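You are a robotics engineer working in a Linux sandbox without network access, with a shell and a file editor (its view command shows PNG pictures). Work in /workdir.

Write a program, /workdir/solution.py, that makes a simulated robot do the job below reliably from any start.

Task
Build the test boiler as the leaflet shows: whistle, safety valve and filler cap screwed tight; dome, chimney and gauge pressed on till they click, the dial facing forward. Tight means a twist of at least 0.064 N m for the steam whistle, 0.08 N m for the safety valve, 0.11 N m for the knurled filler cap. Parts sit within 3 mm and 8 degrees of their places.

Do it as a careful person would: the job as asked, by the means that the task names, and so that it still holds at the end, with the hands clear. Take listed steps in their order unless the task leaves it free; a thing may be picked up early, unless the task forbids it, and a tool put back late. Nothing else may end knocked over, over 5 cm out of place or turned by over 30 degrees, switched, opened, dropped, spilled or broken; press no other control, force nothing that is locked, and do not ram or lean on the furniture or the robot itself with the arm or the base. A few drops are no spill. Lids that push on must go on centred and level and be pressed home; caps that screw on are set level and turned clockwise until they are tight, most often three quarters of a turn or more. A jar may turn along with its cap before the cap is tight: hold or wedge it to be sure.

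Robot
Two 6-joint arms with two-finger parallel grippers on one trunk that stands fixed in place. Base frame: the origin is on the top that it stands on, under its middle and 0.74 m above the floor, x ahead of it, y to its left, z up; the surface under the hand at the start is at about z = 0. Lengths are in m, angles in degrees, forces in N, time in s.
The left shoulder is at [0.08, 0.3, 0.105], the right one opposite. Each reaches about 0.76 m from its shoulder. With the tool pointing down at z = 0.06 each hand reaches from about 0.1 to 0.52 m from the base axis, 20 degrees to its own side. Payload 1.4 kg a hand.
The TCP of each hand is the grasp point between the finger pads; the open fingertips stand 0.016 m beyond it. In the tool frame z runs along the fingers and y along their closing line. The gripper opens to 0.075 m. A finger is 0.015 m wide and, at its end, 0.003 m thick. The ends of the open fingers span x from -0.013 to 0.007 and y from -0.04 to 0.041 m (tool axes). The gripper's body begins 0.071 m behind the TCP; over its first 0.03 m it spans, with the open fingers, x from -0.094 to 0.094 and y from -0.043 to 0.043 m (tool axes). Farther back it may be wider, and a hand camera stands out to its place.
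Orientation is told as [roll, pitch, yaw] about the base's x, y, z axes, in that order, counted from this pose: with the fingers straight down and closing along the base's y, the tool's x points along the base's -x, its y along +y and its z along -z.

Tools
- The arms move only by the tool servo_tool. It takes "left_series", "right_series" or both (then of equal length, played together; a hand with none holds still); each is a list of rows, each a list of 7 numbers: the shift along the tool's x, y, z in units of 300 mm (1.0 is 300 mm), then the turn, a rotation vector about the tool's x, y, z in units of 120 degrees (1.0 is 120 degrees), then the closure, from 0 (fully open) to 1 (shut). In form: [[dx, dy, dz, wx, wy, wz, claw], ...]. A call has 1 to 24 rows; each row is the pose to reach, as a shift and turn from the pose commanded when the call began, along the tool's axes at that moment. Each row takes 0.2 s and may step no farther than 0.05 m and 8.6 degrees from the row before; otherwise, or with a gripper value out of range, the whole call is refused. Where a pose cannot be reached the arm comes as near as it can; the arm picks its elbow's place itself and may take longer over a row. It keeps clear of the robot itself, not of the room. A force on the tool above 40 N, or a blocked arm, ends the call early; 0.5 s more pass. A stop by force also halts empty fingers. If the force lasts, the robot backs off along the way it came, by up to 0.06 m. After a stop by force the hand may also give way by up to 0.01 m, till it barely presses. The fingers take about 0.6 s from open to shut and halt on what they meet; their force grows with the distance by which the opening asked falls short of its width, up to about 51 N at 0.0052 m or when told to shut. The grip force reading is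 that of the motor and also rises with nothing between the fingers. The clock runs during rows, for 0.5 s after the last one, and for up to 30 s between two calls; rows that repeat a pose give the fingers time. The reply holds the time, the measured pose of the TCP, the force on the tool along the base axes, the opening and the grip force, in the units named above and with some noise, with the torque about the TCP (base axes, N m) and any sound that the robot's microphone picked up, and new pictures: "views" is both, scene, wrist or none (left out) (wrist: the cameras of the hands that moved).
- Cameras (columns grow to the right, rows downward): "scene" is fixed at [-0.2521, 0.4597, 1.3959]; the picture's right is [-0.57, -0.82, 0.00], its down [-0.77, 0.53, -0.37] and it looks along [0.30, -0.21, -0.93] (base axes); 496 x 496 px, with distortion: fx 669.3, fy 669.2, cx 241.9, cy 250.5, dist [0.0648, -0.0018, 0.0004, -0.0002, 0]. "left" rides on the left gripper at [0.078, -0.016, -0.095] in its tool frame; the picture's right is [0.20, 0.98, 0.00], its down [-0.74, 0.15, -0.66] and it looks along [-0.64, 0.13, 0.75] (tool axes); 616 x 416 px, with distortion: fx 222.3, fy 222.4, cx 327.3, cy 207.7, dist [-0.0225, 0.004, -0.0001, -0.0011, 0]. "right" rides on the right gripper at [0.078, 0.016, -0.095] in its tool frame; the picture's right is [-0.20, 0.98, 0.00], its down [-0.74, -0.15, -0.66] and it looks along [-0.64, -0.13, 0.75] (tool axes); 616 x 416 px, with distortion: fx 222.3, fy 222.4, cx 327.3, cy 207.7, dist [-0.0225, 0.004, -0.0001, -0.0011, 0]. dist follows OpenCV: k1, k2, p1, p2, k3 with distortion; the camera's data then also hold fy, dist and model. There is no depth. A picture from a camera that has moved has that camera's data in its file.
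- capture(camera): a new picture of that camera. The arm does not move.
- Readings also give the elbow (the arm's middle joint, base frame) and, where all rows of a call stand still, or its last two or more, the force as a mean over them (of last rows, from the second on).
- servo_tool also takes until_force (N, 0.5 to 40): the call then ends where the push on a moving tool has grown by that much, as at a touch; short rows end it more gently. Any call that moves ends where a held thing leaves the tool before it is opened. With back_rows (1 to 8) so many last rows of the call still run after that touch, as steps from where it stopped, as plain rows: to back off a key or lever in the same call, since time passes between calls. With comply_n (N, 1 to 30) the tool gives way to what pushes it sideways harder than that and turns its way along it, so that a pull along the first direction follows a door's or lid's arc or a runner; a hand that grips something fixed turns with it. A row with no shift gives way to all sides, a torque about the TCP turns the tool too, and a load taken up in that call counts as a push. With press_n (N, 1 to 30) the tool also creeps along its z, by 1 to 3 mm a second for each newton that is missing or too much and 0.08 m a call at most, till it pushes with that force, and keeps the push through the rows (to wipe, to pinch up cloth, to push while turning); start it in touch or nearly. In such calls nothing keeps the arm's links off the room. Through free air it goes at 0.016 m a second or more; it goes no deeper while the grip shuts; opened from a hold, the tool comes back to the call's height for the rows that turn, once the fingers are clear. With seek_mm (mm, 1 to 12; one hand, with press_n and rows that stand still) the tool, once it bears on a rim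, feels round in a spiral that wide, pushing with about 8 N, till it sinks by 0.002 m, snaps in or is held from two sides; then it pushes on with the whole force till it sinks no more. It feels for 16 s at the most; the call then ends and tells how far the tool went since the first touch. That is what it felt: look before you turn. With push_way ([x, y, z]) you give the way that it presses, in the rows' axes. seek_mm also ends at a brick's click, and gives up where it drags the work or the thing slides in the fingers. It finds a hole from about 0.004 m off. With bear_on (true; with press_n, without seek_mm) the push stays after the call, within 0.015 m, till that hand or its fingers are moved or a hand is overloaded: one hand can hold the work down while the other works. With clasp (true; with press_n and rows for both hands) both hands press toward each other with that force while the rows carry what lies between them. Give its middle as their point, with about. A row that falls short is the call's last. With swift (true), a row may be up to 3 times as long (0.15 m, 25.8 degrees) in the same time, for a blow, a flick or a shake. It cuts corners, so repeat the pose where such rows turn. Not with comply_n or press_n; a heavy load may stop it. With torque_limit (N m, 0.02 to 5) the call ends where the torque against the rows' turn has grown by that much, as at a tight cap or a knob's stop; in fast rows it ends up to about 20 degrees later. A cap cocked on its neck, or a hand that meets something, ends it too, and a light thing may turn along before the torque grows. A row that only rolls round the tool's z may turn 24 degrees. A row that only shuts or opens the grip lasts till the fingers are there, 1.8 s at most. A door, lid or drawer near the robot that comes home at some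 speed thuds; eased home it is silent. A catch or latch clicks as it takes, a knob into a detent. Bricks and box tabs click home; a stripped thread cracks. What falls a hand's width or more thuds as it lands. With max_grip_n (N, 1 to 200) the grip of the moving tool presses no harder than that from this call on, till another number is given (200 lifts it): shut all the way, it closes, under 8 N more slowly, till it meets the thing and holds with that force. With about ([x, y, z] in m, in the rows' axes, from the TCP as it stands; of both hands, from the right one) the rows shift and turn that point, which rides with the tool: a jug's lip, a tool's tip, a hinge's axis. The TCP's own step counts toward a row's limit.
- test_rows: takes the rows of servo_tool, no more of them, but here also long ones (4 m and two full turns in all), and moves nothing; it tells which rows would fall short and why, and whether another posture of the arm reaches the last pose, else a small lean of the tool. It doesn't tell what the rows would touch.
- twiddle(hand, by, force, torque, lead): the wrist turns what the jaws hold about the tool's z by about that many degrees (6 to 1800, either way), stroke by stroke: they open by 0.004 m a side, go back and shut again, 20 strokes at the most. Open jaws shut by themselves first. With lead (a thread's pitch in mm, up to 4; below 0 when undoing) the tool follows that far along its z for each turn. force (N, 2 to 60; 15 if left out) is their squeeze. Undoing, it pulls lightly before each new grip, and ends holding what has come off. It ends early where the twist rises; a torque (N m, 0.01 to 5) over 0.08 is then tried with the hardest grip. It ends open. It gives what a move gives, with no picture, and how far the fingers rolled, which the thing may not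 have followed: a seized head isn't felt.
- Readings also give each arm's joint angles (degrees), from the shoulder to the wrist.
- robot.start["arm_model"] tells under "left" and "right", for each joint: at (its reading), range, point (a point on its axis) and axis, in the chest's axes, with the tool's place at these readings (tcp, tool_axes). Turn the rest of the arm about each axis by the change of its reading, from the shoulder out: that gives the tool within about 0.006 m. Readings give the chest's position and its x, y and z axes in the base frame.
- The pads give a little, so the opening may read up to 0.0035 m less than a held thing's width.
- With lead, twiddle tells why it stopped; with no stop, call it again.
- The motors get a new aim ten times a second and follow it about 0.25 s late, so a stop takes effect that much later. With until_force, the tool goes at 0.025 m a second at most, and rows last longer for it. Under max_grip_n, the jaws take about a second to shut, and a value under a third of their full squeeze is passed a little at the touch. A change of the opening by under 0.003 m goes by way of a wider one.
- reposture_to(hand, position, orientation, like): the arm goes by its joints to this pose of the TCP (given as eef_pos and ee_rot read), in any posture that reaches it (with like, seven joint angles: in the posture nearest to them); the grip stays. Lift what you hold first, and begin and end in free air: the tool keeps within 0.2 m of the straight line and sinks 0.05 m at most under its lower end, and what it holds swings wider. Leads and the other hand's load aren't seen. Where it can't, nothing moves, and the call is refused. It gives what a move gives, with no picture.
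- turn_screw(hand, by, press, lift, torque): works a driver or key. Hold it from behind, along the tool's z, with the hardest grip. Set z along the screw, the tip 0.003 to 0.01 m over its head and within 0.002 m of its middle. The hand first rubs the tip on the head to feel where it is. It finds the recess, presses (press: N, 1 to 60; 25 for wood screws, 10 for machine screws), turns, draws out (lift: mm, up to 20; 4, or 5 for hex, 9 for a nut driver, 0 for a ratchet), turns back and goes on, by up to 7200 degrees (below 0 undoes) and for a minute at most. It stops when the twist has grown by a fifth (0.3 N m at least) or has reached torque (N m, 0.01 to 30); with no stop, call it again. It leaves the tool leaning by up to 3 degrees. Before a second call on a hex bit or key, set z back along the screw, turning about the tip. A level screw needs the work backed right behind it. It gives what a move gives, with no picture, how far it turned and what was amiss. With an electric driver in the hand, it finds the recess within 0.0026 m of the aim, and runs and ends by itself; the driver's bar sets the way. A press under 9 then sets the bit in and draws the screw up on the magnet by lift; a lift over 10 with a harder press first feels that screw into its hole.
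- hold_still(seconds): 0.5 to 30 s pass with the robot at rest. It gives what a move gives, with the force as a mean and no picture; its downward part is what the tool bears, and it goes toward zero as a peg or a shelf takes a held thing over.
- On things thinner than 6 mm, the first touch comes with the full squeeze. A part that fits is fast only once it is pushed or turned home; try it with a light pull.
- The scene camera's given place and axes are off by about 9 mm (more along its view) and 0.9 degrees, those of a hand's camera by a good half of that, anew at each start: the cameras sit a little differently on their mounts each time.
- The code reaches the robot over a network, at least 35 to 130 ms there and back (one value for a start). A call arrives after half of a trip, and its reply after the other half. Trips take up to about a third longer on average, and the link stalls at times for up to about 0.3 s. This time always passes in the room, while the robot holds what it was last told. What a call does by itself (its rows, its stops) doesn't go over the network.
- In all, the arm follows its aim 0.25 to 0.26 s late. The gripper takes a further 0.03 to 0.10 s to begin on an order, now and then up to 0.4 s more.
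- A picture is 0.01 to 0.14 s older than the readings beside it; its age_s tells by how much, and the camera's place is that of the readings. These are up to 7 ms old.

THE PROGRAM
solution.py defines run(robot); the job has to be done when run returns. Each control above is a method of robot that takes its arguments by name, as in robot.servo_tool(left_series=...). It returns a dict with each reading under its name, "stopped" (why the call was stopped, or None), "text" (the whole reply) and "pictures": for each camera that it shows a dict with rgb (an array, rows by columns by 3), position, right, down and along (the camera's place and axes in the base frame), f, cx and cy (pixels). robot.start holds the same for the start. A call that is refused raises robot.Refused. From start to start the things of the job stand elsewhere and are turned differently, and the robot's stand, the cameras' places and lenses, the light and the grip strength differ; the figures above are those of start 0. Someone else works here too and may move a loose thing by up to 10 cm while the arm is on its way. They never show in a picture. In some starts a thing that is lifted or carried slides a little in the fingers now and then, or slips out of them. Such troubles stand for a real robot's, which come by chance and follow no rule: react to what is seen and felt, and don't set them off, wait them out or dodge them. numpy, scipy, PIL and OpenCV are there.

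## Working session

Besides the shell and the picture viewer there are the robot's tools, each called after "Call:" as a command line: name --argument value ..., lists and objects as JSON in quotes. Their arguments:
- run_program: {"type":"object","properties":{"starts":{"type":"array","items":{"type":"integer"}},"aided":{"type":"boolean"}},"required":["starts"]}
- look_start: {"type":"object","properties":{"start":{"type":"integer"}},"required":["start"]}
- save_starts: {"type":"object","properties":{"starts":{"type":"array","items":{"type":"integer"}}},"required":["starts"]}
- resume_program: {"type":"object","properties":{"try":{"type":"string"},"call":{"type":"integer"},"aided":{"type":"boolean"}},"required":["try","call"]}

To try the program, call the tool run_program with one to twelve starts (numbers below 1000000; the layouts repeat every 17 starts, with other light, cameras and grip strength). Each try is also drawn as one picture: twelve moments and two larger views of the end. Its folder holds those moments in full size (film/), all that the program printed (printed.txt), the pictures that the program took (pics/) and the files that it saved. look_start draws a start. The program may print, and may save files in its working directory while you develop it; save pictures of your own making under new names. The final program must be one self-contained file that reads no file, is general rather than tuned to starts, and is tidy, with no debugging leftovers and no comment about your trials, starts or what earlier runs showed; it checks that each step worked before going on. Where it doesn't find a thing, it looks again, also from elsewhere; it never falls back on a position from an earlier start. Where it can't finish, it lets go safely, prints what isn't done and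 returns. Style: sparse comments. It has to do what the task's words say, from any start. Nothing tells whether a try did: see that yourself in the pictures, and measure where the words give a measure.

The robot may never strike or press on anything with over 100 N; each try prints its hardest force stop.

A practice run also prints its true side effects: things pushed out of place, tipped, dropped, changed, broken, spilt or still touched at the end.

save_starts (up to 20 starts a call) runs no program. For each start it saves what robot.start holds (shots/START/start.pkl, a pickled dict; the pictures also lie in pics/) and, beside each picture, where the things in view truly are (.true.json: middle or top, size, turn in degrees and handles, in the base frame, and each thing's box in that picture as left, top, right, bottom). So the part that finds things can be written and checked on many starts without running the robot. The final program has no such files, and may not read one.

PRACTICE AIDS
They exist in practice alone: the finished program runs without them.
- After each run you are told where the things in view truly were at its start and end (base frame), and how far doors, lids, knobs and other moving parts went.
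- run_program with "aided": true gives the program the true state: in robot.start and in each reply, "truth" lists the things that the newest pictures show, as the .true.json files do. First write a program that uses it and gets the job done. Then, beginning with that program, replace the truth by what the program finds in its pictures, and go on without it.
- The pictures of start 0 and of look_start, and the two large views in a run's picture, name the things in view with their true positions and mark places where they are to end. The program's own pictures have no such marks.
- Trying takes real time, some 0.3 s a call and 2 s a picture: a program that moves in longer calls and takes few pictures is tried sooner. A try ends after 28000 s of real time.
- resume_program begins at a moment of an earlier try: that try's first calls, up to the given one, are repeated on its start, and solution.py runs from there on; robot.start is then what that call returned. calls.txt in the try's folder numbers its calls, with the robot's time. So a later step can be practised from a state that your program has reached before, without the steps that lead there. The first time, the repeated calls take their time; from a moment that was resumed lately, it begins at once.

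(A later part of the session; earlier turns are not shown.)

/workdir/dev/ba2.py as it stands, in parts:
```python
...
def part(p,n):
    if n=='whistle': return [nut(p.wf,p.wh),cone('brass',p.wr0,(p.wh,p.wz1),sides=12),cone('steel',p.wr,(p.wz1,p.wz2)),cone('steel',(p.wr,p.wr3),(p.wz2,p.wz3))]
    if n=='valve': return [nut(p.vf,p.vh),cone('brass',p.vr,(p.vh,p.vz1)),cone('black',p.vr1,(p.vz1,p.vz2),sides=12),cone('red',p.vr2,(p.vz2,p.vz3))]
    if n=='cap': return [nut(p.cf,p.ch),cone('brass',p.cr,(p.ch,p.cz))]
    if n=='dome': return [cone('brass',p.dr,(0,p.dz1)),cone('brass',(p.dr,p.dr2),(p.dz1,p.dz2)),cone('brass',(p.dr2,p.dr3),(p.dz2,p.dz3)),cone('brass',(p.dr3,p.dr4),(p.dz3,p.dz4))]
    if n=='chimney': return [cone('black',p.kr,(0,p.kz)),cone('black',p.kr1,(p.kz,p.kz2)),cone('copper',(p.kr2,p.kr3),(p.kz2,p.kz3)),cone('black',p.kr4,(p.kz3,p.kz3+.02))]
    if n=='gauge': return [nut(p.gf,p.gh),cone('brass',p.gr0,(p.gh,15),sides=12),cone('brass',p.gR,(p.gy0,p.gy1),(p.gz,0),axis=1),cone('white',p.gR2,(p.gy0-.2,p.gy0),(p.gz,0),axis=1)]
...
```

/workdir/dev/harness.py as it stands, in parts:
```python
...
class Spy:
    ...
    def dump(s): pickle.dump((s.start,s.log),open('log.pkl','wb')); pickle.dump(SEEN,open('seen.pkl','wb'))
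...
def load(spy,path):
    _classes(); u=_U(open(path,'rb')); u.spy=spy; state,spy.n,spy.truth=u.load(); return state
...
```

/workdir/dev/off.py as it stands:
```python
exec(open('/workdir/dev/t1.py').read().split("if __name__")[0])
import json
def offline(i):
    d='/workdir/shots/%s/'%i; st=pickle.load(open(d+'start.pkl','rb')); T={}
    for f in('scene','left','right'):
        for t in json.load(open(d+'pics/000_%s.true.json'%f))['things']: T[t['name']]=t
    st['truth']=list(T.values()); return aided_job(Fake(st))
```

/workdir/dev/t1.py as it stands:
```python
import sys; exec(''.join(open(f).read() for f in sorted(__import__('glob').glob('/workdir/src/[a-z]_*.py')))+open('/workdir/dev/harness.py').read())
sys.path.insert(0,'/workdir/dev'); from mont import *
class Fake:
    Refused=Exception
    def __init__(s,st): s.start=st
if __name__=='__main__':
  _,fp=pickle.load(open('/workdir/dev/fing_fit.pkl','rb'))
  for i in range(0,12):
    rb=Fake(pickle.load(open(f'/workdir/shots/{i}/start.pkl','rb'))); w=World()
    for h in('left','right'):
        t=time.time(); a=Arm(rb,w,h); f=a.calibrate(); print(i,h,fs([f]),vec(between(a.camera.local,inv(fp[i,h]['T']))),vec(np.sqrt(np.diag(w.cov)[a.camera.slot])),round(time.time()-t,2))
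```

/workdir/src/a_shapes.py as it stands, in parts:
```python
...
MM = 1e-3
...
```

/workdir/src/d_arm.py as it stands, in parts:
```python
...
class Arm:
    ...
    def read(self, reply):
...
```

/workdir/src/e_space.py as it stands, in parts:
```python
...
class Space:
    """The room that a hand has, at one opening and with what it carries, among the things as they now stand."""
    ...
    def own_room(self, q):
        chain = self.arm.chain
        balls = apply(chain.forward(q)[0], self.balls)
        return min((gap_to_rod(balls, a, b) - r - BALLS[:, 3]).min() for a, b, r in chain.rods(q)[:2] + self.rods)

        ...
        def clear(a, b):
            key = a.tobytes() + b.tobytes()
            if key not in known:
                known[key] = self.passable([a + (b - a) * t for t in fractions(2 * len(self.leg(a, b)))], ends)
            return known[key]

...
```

Call:
run_program --starts '[62,63,64,65,66,67,68,69,70,71,73,75]' --aided true

```text
start 62: the program ran to its end; ended at 81 s after 180 calls; force stops 0; side effects: none; picture: runs/031_start62/film.png
truly, at the start (base frame, m): ceramic burner middle [0.133, 0.045, 0.012], turned -90.0 degrees; copper boiler barrel middle [0.207, 0.095, 0.042], turned -90.0 degrees; steam whistle middle [0.17, -0.434, 0.024], turned -115.0 degrees; safety valve middle [0.142, -0.493, 0.02], turned -115.0 degrees; knurled filler cap middle [0.114, -0.553, 0.014], turned -115.0 degrees; brass steam dome middle [0.239, -0.466, 0.018], turned -115.0 degrees; black chimney middle [0.211, -0.526, 0.04], turned -115.0 degrees; pressure gauge middle [0.183, -0.586, 0.027], turned -115.0 degrees; blue sock middle [0.4, 0.269, 0.003], its own corners (two of the hem, then the upper outer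 ends) [[0.219, 0.313, 0.006], [0.394, 0.185, 0.002], [0.594, 0.284, 0.003], [0.557, 0.35, 0.006]], the middle of its top edge [0.372, 0.281, 0.002], 100% lying open; blue sock middle [0.4, 0.386, 0.003], its own corners (two of the hem, then the upper outer ends) [[0.219, 0.43, 0.006], [0.394, 0.302, 0.002], [0.594, 0.401, 0.003], [0.557, 0.467, 0.006]], the middle of its top edge [0.372, 0.398, 0.002], 100% lying open; shallow white tray middle [0.177, -0.51, 0.007], turned -115.0 degrees; yellow duster middle [0.562, 0.124, 0.019], its own corners [[0.654, 0.187, 0.015], [0.647, 0.08, 0.003], [0.454, 0.065, 0.005], [0.603, 0.225, 0.015]], 30% lying open; shallow cream tray middle [0.175, 0.095, 0.007], turned -90.0 degrees; boiler firebox middle [0.185, -0.205, 0.03], turned -90.0 degrees
truly, at the end (base frame, m): ceramic burner middle [0.133, 0.045, 0.012], turned -90.0 degrees; copper boiler barrel middle [0.207, 0.095, 0.042], turned -90.0 degrees; steam whistle middle [0.17, -0.434, 0.024], turned -115.0 degrees; safety valve middle [0.142, -0.493, 0.02], turned -115.0 degrees; knurled filler cap middle [0.114, -0.553, 0.014], turned -115.0 degrees; brass steam dome middle [0.239, -0.466, 0.018], turned -115.0 degrees; black chimney middle [0.211, -0.526, 0.04], turned -115.0 degrees; pressure gauge middle [0.183, -0.586, 0.027], turned -115.0 degrees; boiler firebox middle [0.185, -0.205, 0.03], turned -90.0 degrees; boiler leaflet middle [0.46, -0.241, 0.133], turned -95.0 degrees; shallow white tray middle [0.177, -0.51, 0.007], turned -115.0 degrees; blue sock middle [0.4, 0.269, 0.003], its own corners (two of the hem, then the upper outer ends) [[0.219, 0.313, 0.006], [0.394, 0.185, 0.002], [0.594, 0.284, 0.003], [0.557, 0.35, 0.006]], the middle of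 its top edge [0.372, 0.281, 0.002], 100% lying open; blue sock middle [0.4, 0.386, 0.003], its own corners (two of the hem, then the upper outer ends) [[0.219, 0.43, 0.006], [0.394, 0.302, 0.002], [0.594, 0.401, 0.003], [0.557, 0.467, 0.006]], the middle of its top edge [0.372, 0.398, 0.002], 100% lying open; shallow cream tray middle [0.175, 0.095, 0.007], turned -90.0 degrees
130

start 63: the program ran to its end; ended at 71 s after 180 calls; force stops 0; side effects: none; picture: runs/031_start63/film.png
truly, at the start (base frame, m): ceramic burner middle [0.133, 0.045, 0.012], turned -90.0 degrees; copper boiler barrel middle [0.207, 0.095, 0.042], turned -90.0 degrees; steam whistle middle [0.153, -0.448, 0.024], turned -102.0 degrees; safety valve middle [0.139, -0.513, 0.02], turned -102.0 degrees; knurled filler cap middle [0.125, -0.577, 0.014], turned -102.0 degrees; brass steam dome middle [0.227, -0.464, 0.018], turned -102.0 degrees; black chimney middle [0.213, -0.528, 0.04], turned -102.0 degrees; pressure gauge middle [0.2, -0.593, 0.027], turned -102.0 degrees; blue sock middle [0.4, 0.269, 0.003], its own corners (two of the hem, then the upper outer ends) [[0.219, 0.313, 0.006], [0.394, 0.185, 0.002], [0.594, 0.284, 0.003], [0.557, 0.35, 0.006]], the middle of its top edge [0.372, 0.281, 0.002], 100% lying open; blue sock middle [0.4, 0.386, 0.003], its own corners (two of the hem, then the upper outer ends) [[0.219, 0.43, 0.006], [0.394, 0.302, 0.002], [0.594, 0.401, 0.003], [0.557, 0.467, 0.006]], the middle of its top edge [0.372, 0.398, 0.002], 100% lying open; shallow white tray middle [0.176, -0.52, 0.007], turned -102.0 degrees; yellow duster middle [0.562, 0.124, 0.019], its own corners [[0.654, 0.187, 0.015], [0.647, 0.08,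 0.003], [0.454, 0.065, 0.005], [0.603, 0.225, 0.015]], 30% lying open; shallow cream tray middle [0.175, 0.095, 0.007], turned -90.0 degrees; boiler firebox middle [0.185, -0.205, 0.03], turned -90.0 degrees
truly, at the end (base frame, m): ceramic burner middle [0.133, 0.045, 0.012], turned -90.0 degrees; copper boiler barrel middle [0.207, 0.095, 0.042], turned -90.0 degrees; steam whistle middle [0.153, -0.448, 0.024], turned -102.0 degrees; safety valve middle [0.139, -0.513, 0.02], turned -102.0 degrees; knurled filler cap middle [0.125, -0.577, 0.014], turned -102.0 degrees; brass steam dome middle [0.227, -0.464, 0.018], turned -102.0 degrees; black chimney middle [0.213, -0.528, 0.04], turned -102.0 degrees; pressure gauge middle [0.2, -0.593, 0.027], turned -102.0 degrees; boiler firebox middle [0.185, -0.205, 0.03], turned -90.0 degrees; boiler leaflet middle [0.429, -0.244, 0.133], turned -90.0 degrees; shallow white tray middle [0.176, -0.52, 0.007], turned -102.0 degrees; blue sock middle [0.4, 0.269, 0.003], its own corners (two of the hem, then the upper outer ends) [[0.219, 0.313, 0.006], [0.394, 0.185, 0.002], [0.594, 0.284, 0.003], [0.557, 0.35, 0.006]], the middle of its top edge [0.372, 0.281, 0.002], 100% lying open; blue sock middle [0.4, 0.386, 0.003], its own corners (two of the hem, then the upper outer ends) [[0.219, 0.43, 0.006], [0.394, 0.302, 0.002], [0.594, 0.401, 0.003], [0.557, 0.467, 0.006]], the middle of its top edge [0.372, 0.398, 0.002], 100% lying open; shallow cream tray middle [0.175, 0.095, 0.007], turned -90.0 degrees
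130

start 64: the program ran to its end; ended at 77 s after 179 calls; force stops 0; side effects: none; picture: runs/031_start64/film.png
truly, at the start (base frame, m): ceramic burner middle [0.133, 0.445, 0.012], turned -90.0 degrees; copper boiler barrel middle [0.207, 0.495, 0.042], turned -90.0 degrees; steam whistle middle [0.137, -0.039, 0.024], turned -90.0 degrees; safety valve middle [0.137, -0.105, 0.02], turned -90.0 degrees; knurled filler cap middle [0.137, -0.171, 0.014], turned -90.0 degrees; brass steam dome middle [0.213, -0.039, 0.018], turned -90.0 degrees; black chimney middle [0.213, -0.105, 0.04], turned -90.0 degrees; pressure gauge middle [0.213, -0.171, 0.027], turned -90.0 degrees; boiler leaflet middle [0.433, 0.188, 0.133], turned -93.0 degrees; boiler firebox middle [0.185, 0.195, 0.03], turned -90.0 degrees; shallow cream tray middle [0.175, 0.495, 0.007], turned -90.0 degrees; shallow white tray middle [0.175, -0.105, 0.007], turned -90.0 degrees; yellow duster middle [0.562, 0.524, 0.019], its own corners [[0.654, 0.587, 0.015], [0.647, 0.48, 0.003], [0.454, 0.465, 0.005], [0.603, 0.625, 0.015]], 30% lying open; blue sock middle [0.4, 0.669, 0.003], its own corners (two of the hem, then the upper outer ends) [[0.219, 0.713, 0.006], [0.394, 0.585, 0.002], [0.594, 0.684, 0.003], [0.557, 0.75, 0.006]], the middle of its top edge [0.372, 0.681, 0.002], 100% lying open
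truly, at the end (base frame, m): ceramic burner middle [0.133, 0.445, 0.012], turned -90.0 degrees; copper boiler barrel middle [0.207, 0.495, 0.042], turned -90.0 degrees; steam whistle middle [0.137, -0.039, 0.024], turned -90.0 degrees; safety valve middle [0.137, -0.105, 0.02], turned -90.0 degrees; knurled filler cap middle [0.137, -0.171, 0.014], turned -90.0 degrees; black chimney middle [0.213, -0.105, 0.04], turned -90.0 degrees; pressure gauge middle [0.213, -0.171, 0.027], turned -90.0 degrees; shallow white tray middle [0.175, -0.105, 0.007], turned -90.0 degrees; boiler leaflet middle [0.433, 0.188, 0.133], turned -93.0 degrees; boiler firebox middle [0.185, 0.195, 0.03], turned -90.0 degrees; shallow cream tray middle [0.175, 0.495, 0.007], turned -90.0 degrees
130

start 65: the program ran to its end; ended at 69 s after 179 calls; force stops 0; side effects: none; picture: runs/031_start65/film.png
truly, at the start (base frame, m): ceramic burner middle [0.133, 0.445, 0.012], turned -90.0 degrees; copper boiler barrel middle [0.207, 0.495, 0.042], turned -90.0 degrees; steam whistle middle [0.136, -0.063, 0.024], turned -91.0 degrees; safety valve middle [0.135, -0.129, 0.02], turned -91.0 degrees; knurled filler cap middle [0.135, -0.195, 0.014], turned -91.0 degrees; brass steam dome middle [0.212, -0.063, 0.018], turned -91.0 degrees; black chimney middle [0.211, -0.129, 0.04], turned -91.0 degrees; pressure gauge middle [0.21, -0.195, 0.027], turned -91.0 degrees; boiler leaflet middle [0.441, 0.172, 0.133], turned -82.0 degrees; boiler firebox middle [0.185, 0.195, 0.03], turned -90.0 degrees; shallow cream tray middle [0.175, 0.495, 0.007], turned -90.0 degrees; shallow white tray middle [0.173, -0.129, 0.007], turned -91.0 degrees; yellow duster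 middle [0.562, 0.524, 0.019], its own corners [[0.654, 0.587, 0.015], [0.647, 0.48, 0.003], [0.454, 0.465, 0.005], [0.603, 0.625, 0.015]], 30% lying open; blue sock middle [0.4, 0.669, 0.003], its own corners (two of the hem, then the upper outer ends) [[0.219, 0.713, 0.006], [0.394, 0.585, 0.002], [0.594, 0.684, 0.003], [0.557, 0.75, 0.006]], the middle of its top edge [0.372, 0.681, 0.002], 100% lying open
truly, at the end (base frame, m): copper boiler barrel middle [0.207, 0.495, 0.042], turned -90.0 degrees; steam whistle middle [0.136, -0.063, 0.024], turned -91.0 degrees; safety valve middle [0.135, -0.129, 0.02], turned -91.0 degrees; knurled filler cap middle [0.135, -0.195, 0.014], turned -91.0 degrees; brass steam dome middle [0.212, -0.063, 0.018], turned -91.0 degrees; black chimney middle [0.211, -0.129, 0.04], turned -91.0 degrees; pressure gauge middle [0.21, -0.195, 0.027], turned -91.0 degrees; shallow white tray middle [0.173, -0.129, 0.007], turned -91.0 degrees; boiler leaflet middle [0.441, 0.172, 0.133], turned -82.0 degrees; boiler firebox middle [0.185, 0.195, 0.03], turned -90.0 degrees; shallow cream tray middle [0.175, 0.495, 0.007], turned -90.0 degrees
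130

start 66: the program ran to its end; ended at 75 s after 180 calls; force stops 0; side effects: none; picture: runs/031_start66/film.png
truly, at the start (base frame, m): ceramic burner middle [0.133, 0.045, 0.012], turned -90.0 degrees; copper boiler barrel middle [0.207, 0.095, 0.042], turned -90.0 degrees; steam whistle middle [0.153, -0.448, 0.024], turned -102.0 degrees; safety valve middle [0.14, -0.513, 0.02], turned -102.0 degrees; knurled filler cap middle [0.126, -0.578, 0.014], turned -102.0 degrees; brass steam dome middle [0.228, -0.464, 0.018], turned -102.0 degrees; black chimney middle [0.214, -0.528, 0.04], turned -102.0 degrees; pressure gauge middle [0.201, -0.593, 0.027], turned -102.0 degrees; blue sock middle [0.4, 0.269, 0.003], its own corners (two of the hem, then the upper outer ends) [[0.219, 0.313, 0.006], [0.394, 0.185, 0.002], [0.594, 0.284, 0.003], [0.557, 0.35, 0.006]], the middle of its top edge [0.372, 0.281, 0.002], 100% lying open; blue sock middle [0.4, 0.386, 0.003], its own corners (two of the hem, then the upper outer ends) [[0.219, 0.43, 0.006], [0.394, 0.302, 0.002], [0.594, 0.401, 0.003], [0.557, 0.467, 0.006]], the middle of its top edge [0.372, 0.398, 0.002], 100% lying open; shallow white tray middle [0.177, -0.521, 0.007], turned -102.0 degrees; yellow duster middle [0.562, 0.124, 0.019], its own corners [[0.654, 0.187, 0.015], [0.647, 0.08, 0.003], [0.454, 0.065, 0.005], [0.603, 0.225, 0.015]], 30% lying open; shallow cream tray middle [0.175, 0.095, 0.007], turned -90.0 degrees; boiler firebox middle [0.185, -0.205, 0.03], turned -90.0 degrees
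truly, at the end (base frame, m): ceramic burner middle [0.133, 0.045, 0.012], turned -90.0 degrees; copper boiler barrel middle [0.207, 0.095, 0.042], turned -90.0 degrees; steam whistle middle [0.153, -0.448, 0.024], turned -102.0 degrees; safety valve middle [0.14, -0.513, 0.02], turned -102.0 degrees; knurled filler cap middle [0.126, -0.578, 0.014], turned -102.0 degrees; brass steam dome middle [0.228, -0.464, 0.018], turned -102.0 degrees; black chimney middle [0.214, -0.528, 0.04], turned -102.0 degrees; pressure gauge middle [0.201, -0.593, 0.027], turned -102.0 degrees; boiler firebox middle [0.185, -0.205, 0.03], turned -90.0 degrees; boiler leaflet middle [0.43, -0.214, 0.133], turned -96.0 degrees; shallow white tray middle [0.177, -0.521, 0.007], turned -102.0 degrees; blue sock middle [0.4, 0.269, 0.003], its own corners (two of the hem, then the upper outer ends) [[0.219, 0.313, 0.006], [0.394, 0.185, 0.002], [0.594, 0.284, 0.003], [0.557, 0.35, 0.006]], the middle of its top edge [0.372, 0.281, 0.002], 100% lying open; blue sock middle [0.4, 0.386, 0.003], its own corners (two of the hem, then the upper outer ends) [[0.219, 0.43, 0.006], [0.394, 0.302, 0.002], [0.594, 0.401, 0.003], [0.557, 0.467, 0.006]], the middle of its top edge [0.372, 0.398, 0.002], 100% lying open; shallow cream tray middle [0.175, 0.095, 0.007], turned -90.0 degrees
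130

start 67: the program ran to its end; ended at 66 s after 179 calls; force stops 0; side effects: none; picture: runs/031_start67/film.png
truly, at the start (base frame, m): copper boiler barrel middle [0.207, 0.495, 0.042], turned -90.0 degrees; steam whistle middle [0.152, -0.01, 0.024], turned -101.0 degrees; safety valve middle [0.14, -0.075, 0.02], turned -101.0 degrees; knurled filler cap middle [0.127, -0.139, 0.014], turned -101.0 degrees; brass steam dome middle [0.227, -0.025, 0.018], turned -101.0 degrees; black chimney middle [0.214, -0.089, 0.04], turned -101.0 degrees; pressure gauge middle [0.202, -0.154, 0.027], turned -101.0 degrees; boiler leaflet middle [0.429, 0.171, 0.133], turned -98.0 degrees; boiler firebox middle [0.185, 0.195, 0.03], turned -90.0 degrees; shallow cream tray middle [0.175, 0.495, 0.007], turned -90.0 degrees; shallow white tray middle [0.177, -0.082, 0.007], turned -101.0 degrees; yellow duster middle [0.562, 0.524, 0.019], its own corners [[0.654, 0.587, 0.015], [0.647, 0.48, 0.003], [0.454, 0.465, 0.005], [0.603, 0.625, 0.015]], 30% lying open; blue sock middle [0.4, 0.669, 0.003], its own corners (two of the hem, then the upper outer ends) [[0.219, 0.713, 0.006], [0.394, 0.585, 0.002], [0.594, 0.684, 0.003], [0.557, 0.75, 0.006]], the middle of its top edge [0.372, 0.681, 0.002], 100% lying open
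truly, at the end (base frame, m): copper boiler barrel middle [0.207, 0.495, 0.042], turned -90.0 degrees; steam whistle middle [0.152, -0.01, 0.024], turned -101.0 degrees; safety valve middle [0.14, -0.075, 0.02], turned -101.0 degrees; knurled filler cap middle [0.127, -0.139, 0.014], turned -101.0 degrees; brass steam dome middle [0.227, -0.025, 0.018], turned -101.0 degrees; black chimney middle [0.214, -0.089, 0.04], turned -101.0 degrees; pressure gauge middle [0.202, -0.154, 0.027], turned -101.0 degrees; shallow white tray middle [0.177, -0.082, 0.007], turned -101.0 degrees; boiler leaflet middle [0.429, 0.171, 0.133], turned -98.0 degrees; boiler firebox middle [0.185, 0.195, 0.03], turned -90.0 degrees; shallow cream tray middle [0.175, 0.495, 0.007], turned -90.0 degrees
130

start 68: the program ran to its end; ended at 70 s after 179 calls; force stops 0; side effects: none; picture: runs/031_start68/film.png
truly, at the start (base frame, m): ceramic burner middle [0.133, 0.445, 0.012], turned -90.0 degrees; copper boiler barrel middle [0.207, 0.495, 0.042], turned -90.0 degrees; steam whistle middle [0.141, -0.021, 0.024], turned -95.0 degrees; safety valve middle [0.136, -0.087, 0.02], turned -95.0 degrees; knurled filler cap middle [0.131, -0.153, 0.014], turned -95.0 degrees; brass steam dome middle [0.217, -0.027, 0.018], turned -95.0 degrees; black chimney middle [0.211, -0.093, 0.04], turned -95.0 degrees; pressure gauge middle [0.206, -0.159, 0.027], turned -95.0 degrees; boiler leaflet middle [0.427, 0.205, 0.133], turned -90.0 degrees; boiler firebox middle [0.185, 0.195, 0.03], turned -90.0 degrees; shallow cream tray middle [0.175, 0.495, 0.007], turned -90.0 degrees; shallow white tray middle [0.174, -0.09, 0.007], turned -95.0 degrees; yellow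 duster middle [0.562, 0.524, 0.019], its own corners [[0.654, 0.587, 0.015], [0.647, 0.48, 0.003], [0.454, 0.465, 0.005], [0.603, 0.625, 0.015]], 30% lying open; blue sock middle [0.4, 0.669, 0.003], its own corners (two of the hem, then the upper outer ends) [[0.219, 0.713, 0.006], [0.394, 0.585, 0.002], [0.594, 0.684, 0.003], [0.557, 0.75, 0.006]], the middle of its top edge [0.372, 0.681, 0.002], 100% lying open
truly, at the end (base frame, m): ceramic burner middle [0.133, 0.445, 0.012], turned -90.0 degrees; copper boiler barrel middle [0.207, 0.495, 0.042], turned -90.0 degrees; steam whistle middle [0.141, -0.021, 0.024], turned -95.0 degrees; safety valve middle [0.136, -0.087, 0.02], turned -95.0 degrees; knurled filler cap middle [0.131, -0.153, 0.014], turned -95.0 degrees; brass steam dome middle [0.217, -0.027, 0.018], turned -95.0 degrees; black chimney middle [0.211, -0.093, 0.04], turned -95.0 degrees; pressure gauge middle [0.206, -0.159, 0.027], turned -95.0 degrees; shallow white tray middle [0.174, -0.09, 0.007], turned -95.0 degrees; boiler leaflet middle [0.427, 0.205, 0.133], turned -90.0 degrees; boiler firebox middle [0.185, 0.195, 0.03], turned -90.0 degrees; shallow cream tray middle [0.175, 0.495, 0.007], turned -90.0 degrees
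130

start 69: the program ran to its end; ended at 83 s after 179 calls; force stops 0; side effects: none; picture: runs/031_start69/film.png
truly, at the start (base frame, m): ceramic burner middle [0.133, 0.445, 0.012], turned -90.0 degrees; copper boiler barrel middle [0.207, 0.495, 0.042], turned -90.0 degrees; steam whistle middle [0.137, -0.039, 0.024], turned -90.0 degrees; safety valve middle [0.137, -0.105, 0.02], turned -90.0 degrees; knurled filler cap middle [0.137, -0.171, 0.014], turned -90.0 degrees; brass steam dome middle [0.213, -0.039, 0.018], turned -90.0 degrees; black chimney middle [0.213, -0.105, 0.04], turned -90.0 degrees; pressure gauge middle [0.213, -0.171, 0.027], turned -90.0 degrees; boiler leaflet middle [0.452, 0.172, 0.133], turned -80.0 degrees; boiler firebox middle [0.185, 0.195, 0.03], turned -90.0 degrees; shallow cream tray middle [0.175, 0.495, 0.007], turned -90.0 degrees; shallow white tray middle [0.175, -0.105, 0.007], turned -90.0 degrees; yellow duster middle [0.562, 0.524, 0.019], its own corners [[0.654, 0.587, 0.015], [0.647, 0.48, 0.003], [0.454, 0.465, 0.005], [0.603, 0.625, 0.015]], 30% lying open; blue sock middle [0.4, 0.669, 0.003], its own corners (two of the hem, then the upper outer ends) [[0.219, 0.713, 0.006], [0.394, 0.585, 0.002], [0.594, 0.684, 0.003], [0.557, 0.75, 0.006]], the middle of its top edge [0.372, 0.681, 0.002], 100% lying open
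truly, at the end (base frame, m): ceramic burner middle [0.133, 0.445, 0.012], turned -90.0 degrees; copper boiler barrel middle [0.207, 0.495, 0.042], turned -90.0 degrees; steam whistle middle [0.137, -0.039, 0.024], turned -90.0 degrees; safety valve middle [0.137, -0.105, 0.02], turned -90.0 degrees; knurled filler cap middle [0.137, -0.171, 0.014], turned -90.0 degrees; brass steam dome middle [0.213, -0.039, 0.018], turned -90.0 degrees; black chimney middle [0.213, -0.105, 0.04], turned -90.0 degrees; pressure gauge middle [0.213, -0.171, 0.027], turned -90.0 degrees; shallow white tray middle [0.175, -0.105, 0.007], turned -90.0 degrees; boiler leaflet middle [0.452, 0.172, 0.133], turned -80.0 degrees; boiler firebox middle [0.185, 0.195, 0.03], turned -90.0 degrees; shallow cream tray middle [0.175, 0.495, 0.007], turned -90.0 degrees
130

start 70: the program ran to its end; ended at 80 s after 179 calls; force stops 0; side effects: none; picture: runs/031_start70/film.png
truly, at the start (base frame, m): ceramic burner middle [0.133, 0.445, 0.012], turned -90.0 degrees; copper boiler barrel middle [0.207, 0.495, 0.042], turned -90.0 degrees; steam whistle middle [0.147, -0.046, 0.024], turned -100.0 degrees; safety valve middle [0.136, -0.111, 0.02], turned -100.0 degrees; knurled filler cap middle [0.125, -0.176, 0.014], turned -100.0 degrees; brass steam dome middle [0.222, -0.06, 0.018], turned -100.0 degrees; black chimney middle [0.211, -0.125, 0.04], turned -100.0 degrees; pressure gauge middle [0.199, -0.19, 0.027], turned -100.0 degrees; boiler leaflet middle [0.438, 0.175, 0.133], turned -98.0 degrees; boiler firebox middle [0.185, 0.195, 0.03], turned -90.0 degrees; shallow cream tray middle [0.175, 0.495, 0.007], turned -90.0 degrees; shallow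 white tray middle [0.173, -0.118, 0.007], turned -100.0 degrees; yellow duster middle [0.562, 0.524, 0.019], its own corners [[0.654, 0.587, 0.015], [0.647, 0.48, 0.003], [0.454, 0.465, 0.005], [0.603, 0.625, 0.015]], 30% lying open; blue sock middle [0.4, 0.669, 0.003], its own corners (two of the hem, then the upper outer ends) [[0.219, 0.713, 0.006], [0.394, 0.585, 0.002], [0.594, 0.684, 0.003], [0.557, 0.75, 0.006]], the middle of its top edge [0.372, 0.681, 0.002], 100% lying open
truly, at the end (base frame, m): ceramic burner middle [0.133, 0.445, 0.012], turned -90.0 degrees; copper boiler barrel middle [0.207, 0.495, 0.042], turned -90.0 degrees; steam whistle middle [0.147, -0.046, 0.024], turned -100.0 degrees; safety valve middle [0.136, -0.111, 0.02], turned -100.0 degrees; knurled filler cap middle [0.125, -0.176, 0.014], turned -100.0 degrees; brass steam dome middle [0.222, -0.06, 0.018], turned -100.0 degrees; black chimney middle [0.211, -0.125, 0.04], turned -100.0 degrees; pressure gauge middle [0.199, -0.19, 0.027], turned -100.0 degrees; shallow white tray middle [0.173, -0.118, 0.007], turned -100.0 degrees; boiler leaflet middle [0.438, 0.175, 0.133], turned -98.0 degrees; boiler firebox middle [0.185, 0.195, 0.03], turned -90.0 degrees; shallow cream tray middle [0.175, 0.495, 0.007], turned -90.0 degrees
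130

start 71: the program ran to its end; ended at 82 s after 179 calls; force stops 0; side effects: none; picture: runs/031_start71/film.png
truly, at the start (base frame, m): ceramic burner middle [0.133, 0.445, 0.012], turned -90.0 degrees; copper boiler barrel middle [0.207, 0.495, 0.042], turned -90.0 degrees; steam whistle middle [0.137, -0.039, 0.024], turned -90.0 degrees; safety valve middle [0.137, -0.105, 0.02], turned -90.0 degrees; knurled filler cap middle [0.137, -0.171, 0.014], turned -90.0 degrees; brass steam dome middle [0.213, -0.039, 0.018], turned -90.0 degrees; black chimney middle [0.213, -0.105, 0.04], turned -90.0 degrees; pressure gauge middle [0.213, -0.171, 0.027], turned -90.0 degrees; boiler leaflet middle [0.405, 0.199, 0.133], turned -88.0 degrees; boiler firebox middle [0.185, 0.195, 0.03], turned -90.0 degrees; shallow cream tray middle [0.175, 0.495, 0.007], turned -90.0 degrees; shallow white tray middle [0.175, -0.105, 0.007], turned -90.0 degrees; yellow duster middle [0.562, 0.524, 0.019], its own corners [[0.654, 0.587, 0.015], [0.647, 0.48, 0.003], [0.454, 0.465, 0.005], [0.603, 0.625, 0.015]], 30% lying open; blue sock middle [0.4, 0.669, 0.003], its own corners (two of the hem, then the upper outer ends) [[0.219, 0.713, 0.006], [0.394, 0.585, 0.002], [0.594, 0.684, 0.003], [0.557, 0.75, 0.006]], the middle of its top edge [0.372, 0.681, 0.002], 100% lying open
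truly, at the end (base frame, m): ceramic burner middle [0.133, 0.445, 0.012], turned -90.0 degrees; copper boiler barrel middle [0.207, 0.495, 0.042], turned -90.0 degrees; steam whistle middle [0.137, -0.039, 0.024], turned -90.0 degrees; safety valve middle [0.137, -0.105, 0.02], turned -90.0 degrees; knurled filler cap middle [0.137, -0.171, 0.014], turned -90.0 degrees; brass steam dome middle [0.213, -0.039, 0.018], turned -90.0 degrees; black chimney middle [0.213, -0.105, 0.04], turned -90.0 degrees; pressure gauge middle [0.213, -0.171, 0.027], turned -90.0 degrees; shallow white tray middle [0.175, -0.105, 0.007], turned -90.0 degrees; boiler leaflet middle [0.405, 0.199, 0.133], turned -88.0 degrees; boiler firebox middle [0.185, 0.195, 0.03], turned -90.0 degrees; shallow cream tray middle [0.175, 0.495, 0.007], turned -90.0 degrees
130

start 73: the program ran to its end; ended at 66 s after 180 calls; force stops 0; side effects: none; picture: runs/031_start73/film.png
truly, at the start (base frame, m): ceramic burner middle [0.135, 0.043, 0.012], turned -92.0 degrees; copper boiler barrel middle [0.211, 0.09, 0.042], turned -92.0 degrees; steam whistle middle [0.167, -0.429, 0.024], turned -112.0 degrees; safety valve middle [0.142, -0.49, 0.02], turned -112.0 degrees; knurled filler cap middle [0.118, -0.551, 0.014], turned -112.0 degrees; brass steam dome middle [0.238, -0.457, 0.018], turned -112.0 degrees; black chimney middle [0.213, -0.518, 0.04], turned -112.0 degrees; pressure gauge middle [0.188, -0.58, 0.027], turned -112.0 degrees; blue sock middle [0.4, 0.269, 0.003], its own corners (two of the hem, then the upper outer ends) [[0.219, 0.313, 0.006], [0.394, 0.185, 0.002], [0.594, 0.284, 0.003], [0.557, 0.35, 0.006]], the middle of its top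 edge [0.372, 0.281, 0.002], 100% lying open; blue sock middle [0.4, 0.386, 0.003], its own corners (two of the hem, then the upper outer ends) [[0.219, 0.43, 0.006], [0.394, 0.302, 0.002], [0.594, 0.401, 0.003], [0.557, 0.467, 0.006]], the middle of its top edge [0.372, 0.398, 0.002], 100% lying open; shallow white tray middle [0.178, -0.504, 0.007], turned -112.0 degrees; yellow duster middle [0.562, 0.124, 0.019], its own corners [[0.654, 0.187, 0.015], [0.647, 0.08, 0.003], [0.454, 0.065, 0.005], [0.603, 0.225, 0.015]], 30% lying open; shallow cream tray middle [0.179, 0.092, 0.007], turned -92.0 degrees; boiler firebox middle [0.185, -0.205, 0.03], turned -90.0 degrees
truly, at the end (base frame, m): ceramic burner middle [0.135, 0.043, 0.012], turned -92.0 degrees; copper boiler barrel middle [0.211, 0.09, 0.042], turned -92.0 degrees; steam whistle middle [0.167, -0.429, 0.024], turned -112.0 degrees; safety valve middle [0.142, -0.49, 0.02], turned -112.0 degrees; knurled filler cap middle [0.118, -0.551, 0.014], turned -112.0 degrees; brass steam dome middle [0.238, -0.457, 0.018], turned -112.0 degrees; black chimney middle [0.213, -0.518, 0.04], turned -112.0 degrees; pressure gauge middle [0.188, -0.58, 0.027], turned -112.0 degrees; boiler firebox middle [0.185, -0.205, 0.03], turned -90.0 degrees; boiler leaflet middle [0.442, -0.242, 0.133], turned -92.0 degrees; shallow white tray middle [0.178, -0.504, 0.007], turned -112.0 degrees; blue sock middle [0.4, 0.269, 0.003], its own corners (two of the hem, then the upper outer ends) [[0.219, 0.313, 0.006], [0.394, 0.185, 0.002], [0.594, 0.284, 0.003], [0.557, 0.35, 0.006]], the middle of its top edge [0.372, 0.281, 0.002], 100% lying open; blue sock middle [0.4, 0.386, 0.003], its own corners (two of the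 hem, then the upper outer ends) [[0.219, 0.43, 0.006], [0.394, 0.302, 0.002], [0.594, 0.401, 0.003], [0.557, 0.467, 0.006]], the middle of its top edge [0.372, 0.398, 0.002], 100% lying open; shallow cream tray middle [0.179, 0.092, 0.007], turned -92.0 degrees
130

start 75: the program ran to its end; ended at 79 s after 180 calls; force stops 0; side effects: none; picture: runs/031_start75/film.png
truly, at the start (base frame, m): ceramic burner middle [0.12, 0.044, 0.012], turned -94.0 degrees; copper boiler barrel middle [0.197, 0.089, 0.042], turned -94.0 degrees; steam whistle middle [0.137, -0.439, 0.024], turned -90.0 degrees; safety valve middle [0.137, -0.505, 0.02], turned -90.0 degrees; knurled filler cap middle [0.137, -0.571, 0.014], turned -90.0 degrees; brass steam dome middle [0.213, -0.439, 0.018], turned -90.0 degrees; black chimney middle [0.213, -0.505, 0.04], turned -90.0 degrees; pressure gauge middle [0.213, -0.571, 0.027], turned -90.0 degrees; blue sock middle [0.4, 0.269, 0.003], its own corners (two of the hem, then the upper outer ends) [[0.219, 0.313, 0.006], [0.394, 0.185, 0.002], [0.594, 0.284, 0.003], [0.557, 0.35, 0.006]], the middle of its top edge [0.372, 0.281, 0.002], 100% lying open; blue sock middle [0.4, 0.386, 0.003], its own corners (two of the hem, then the upper outer ends) [[0.219, 0.43, 0.006], [0.394, 0.302, 0.002], [0.594, 0.401, 0.003], [0.557, 0.467, 0.006]], the middle of its top edge [0.372, 0.398, 0.002], 100% lying open; shallow white tray middle [0.175, -0.505, 0.007], turned -90.0 degrees; yellow duster middle [0.562, 0.124, 0.019], its own corners [[0.654, 0.187, 0.015], [0.647, 0.08, 0.003], [0.454, 0.065, 0.005], [0.603, 0.225, 0.015]], 30% lying open; shallow cream tray middle [0.166, 0.091, 0.007], turned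 -94.0 degrees; boiler firebox middle [0.185, -0.205, 0.03], turned -90.0 degrees
truly, at the end (base frame, m): ceramic burner middle [0.12, 0.044, 0.012], turned -94.0 degrees; copper boiler barrel middle [0.197, 0.089, 0.042], turned -94.0 degrees; steam whistle middle [0.137, -0.439, 0.024], turned -90.0 degrees; safety valve middle [0.137, -0.505, 0.02], turned -90.0 degrees; knurled filler cap middle [0.137, -0.571, 0.014], turned -90.0 degrees; brass steam dome middle [0.213, -0.439, 0.018], turned -90.0 degrees; black chimney middle [0.213, -0.505, 0.04], turned -90.0 degrees; pressure gauge middle [0.213, -0.571, 0.027], turned -90.0 degrees; boiler leaflet middle [0.413, -0.232, 0.133], turned -88.0 degrees; boiler firebox middle [0.185, -0.205, 0.03], turned -90.0 degrees; shallow white tray middle [0.175, -0.505, 0.007], turned -90.0 degrees; blue sock middle [0.4, 0.269, 0.003], its own corners (two of the hem, then the upper outer ends) [[0.219, 0.313, 0.006], [0.394, 0.185, 0.002], [0.594, 0.284, 0.003], [0.557, 0.35, 0.006]], the middle of its top edge [0.372, 0.281, 0.002], 100% lying open; blue sock middle [0.4, 0.386, 0.003], its own corners (two of the hem, then the upper outer ends) [[0.219, 0.43, 0.006], [0.394, 0.302, 0.002], [0.594, 0.401, 0.003], [0.557, 0.467, 0.006]], the middle of its top edge [0.372, 0.398, 0.002], 100% lying open; shallow cream tray middle [0.166, 0.091, 0.007], turned -94.0 degrees
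130
```

```bash
cd /workdir; export OMP_NUM_THREADS=1
cat > /tmp/a.py <<'E'
exec(open('/workdir/dev/off.py').read())
import glob,re,collections
rb,job=offline(5); a=job.arms[1]; job.things.clear(); sp=Space(a,.03); D=[]; c=collections.Counter()
for f in sorted(glob.glob('runs/031_*/lines.pkl')):
    for qs,op,t in pickle.load(open(f,'rb')):
        m=re.search(r'\(row (\d+): ([^;]*)',t)
        if not m: c['ok']+=1; D.append((qs[-1],None,op)); continue
        i=int(m.group(1)); c[m.group(2)[:40],i<3]+=1
        if 'body' in m.group(2) and i>2: D.append((qs[i-2],qs[i-1],op))
print(c); pickle.dump(D,open('/tmp/own.pkl','wb')); print(t[:600])
for op in(.075,.03,.012):
    e=np.array([sp.own_room((q+r)/2) for q,r,o in D if r is not None and o==op])/MM; print(op,len(e),np.percentile(e,[1,10,50,90,99]))
e=np.array([sp.own_room(q) for q,r,o in D if r is None])/MM; print(len(e),np.percentile(e,[1,10,50,90,99]))
E
python3 /tmp/a.py
```

```text
Counter({'ok': 881, ("the arm would meet the robot's body", False): 677, ("the arm would meet the robot's body", True): 2})
every row is in reach
0.075 208 [-9.24 -7.01 -3.23  1.    9.12]
0.03 243 [-10.    -7.25  -2.54   2.43   9.46]
0.012 226 [-10.89  -7.21  -2.6    2.19   7.96]
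881 [-4.93  0.34  7.01 16.06 21.22]
```

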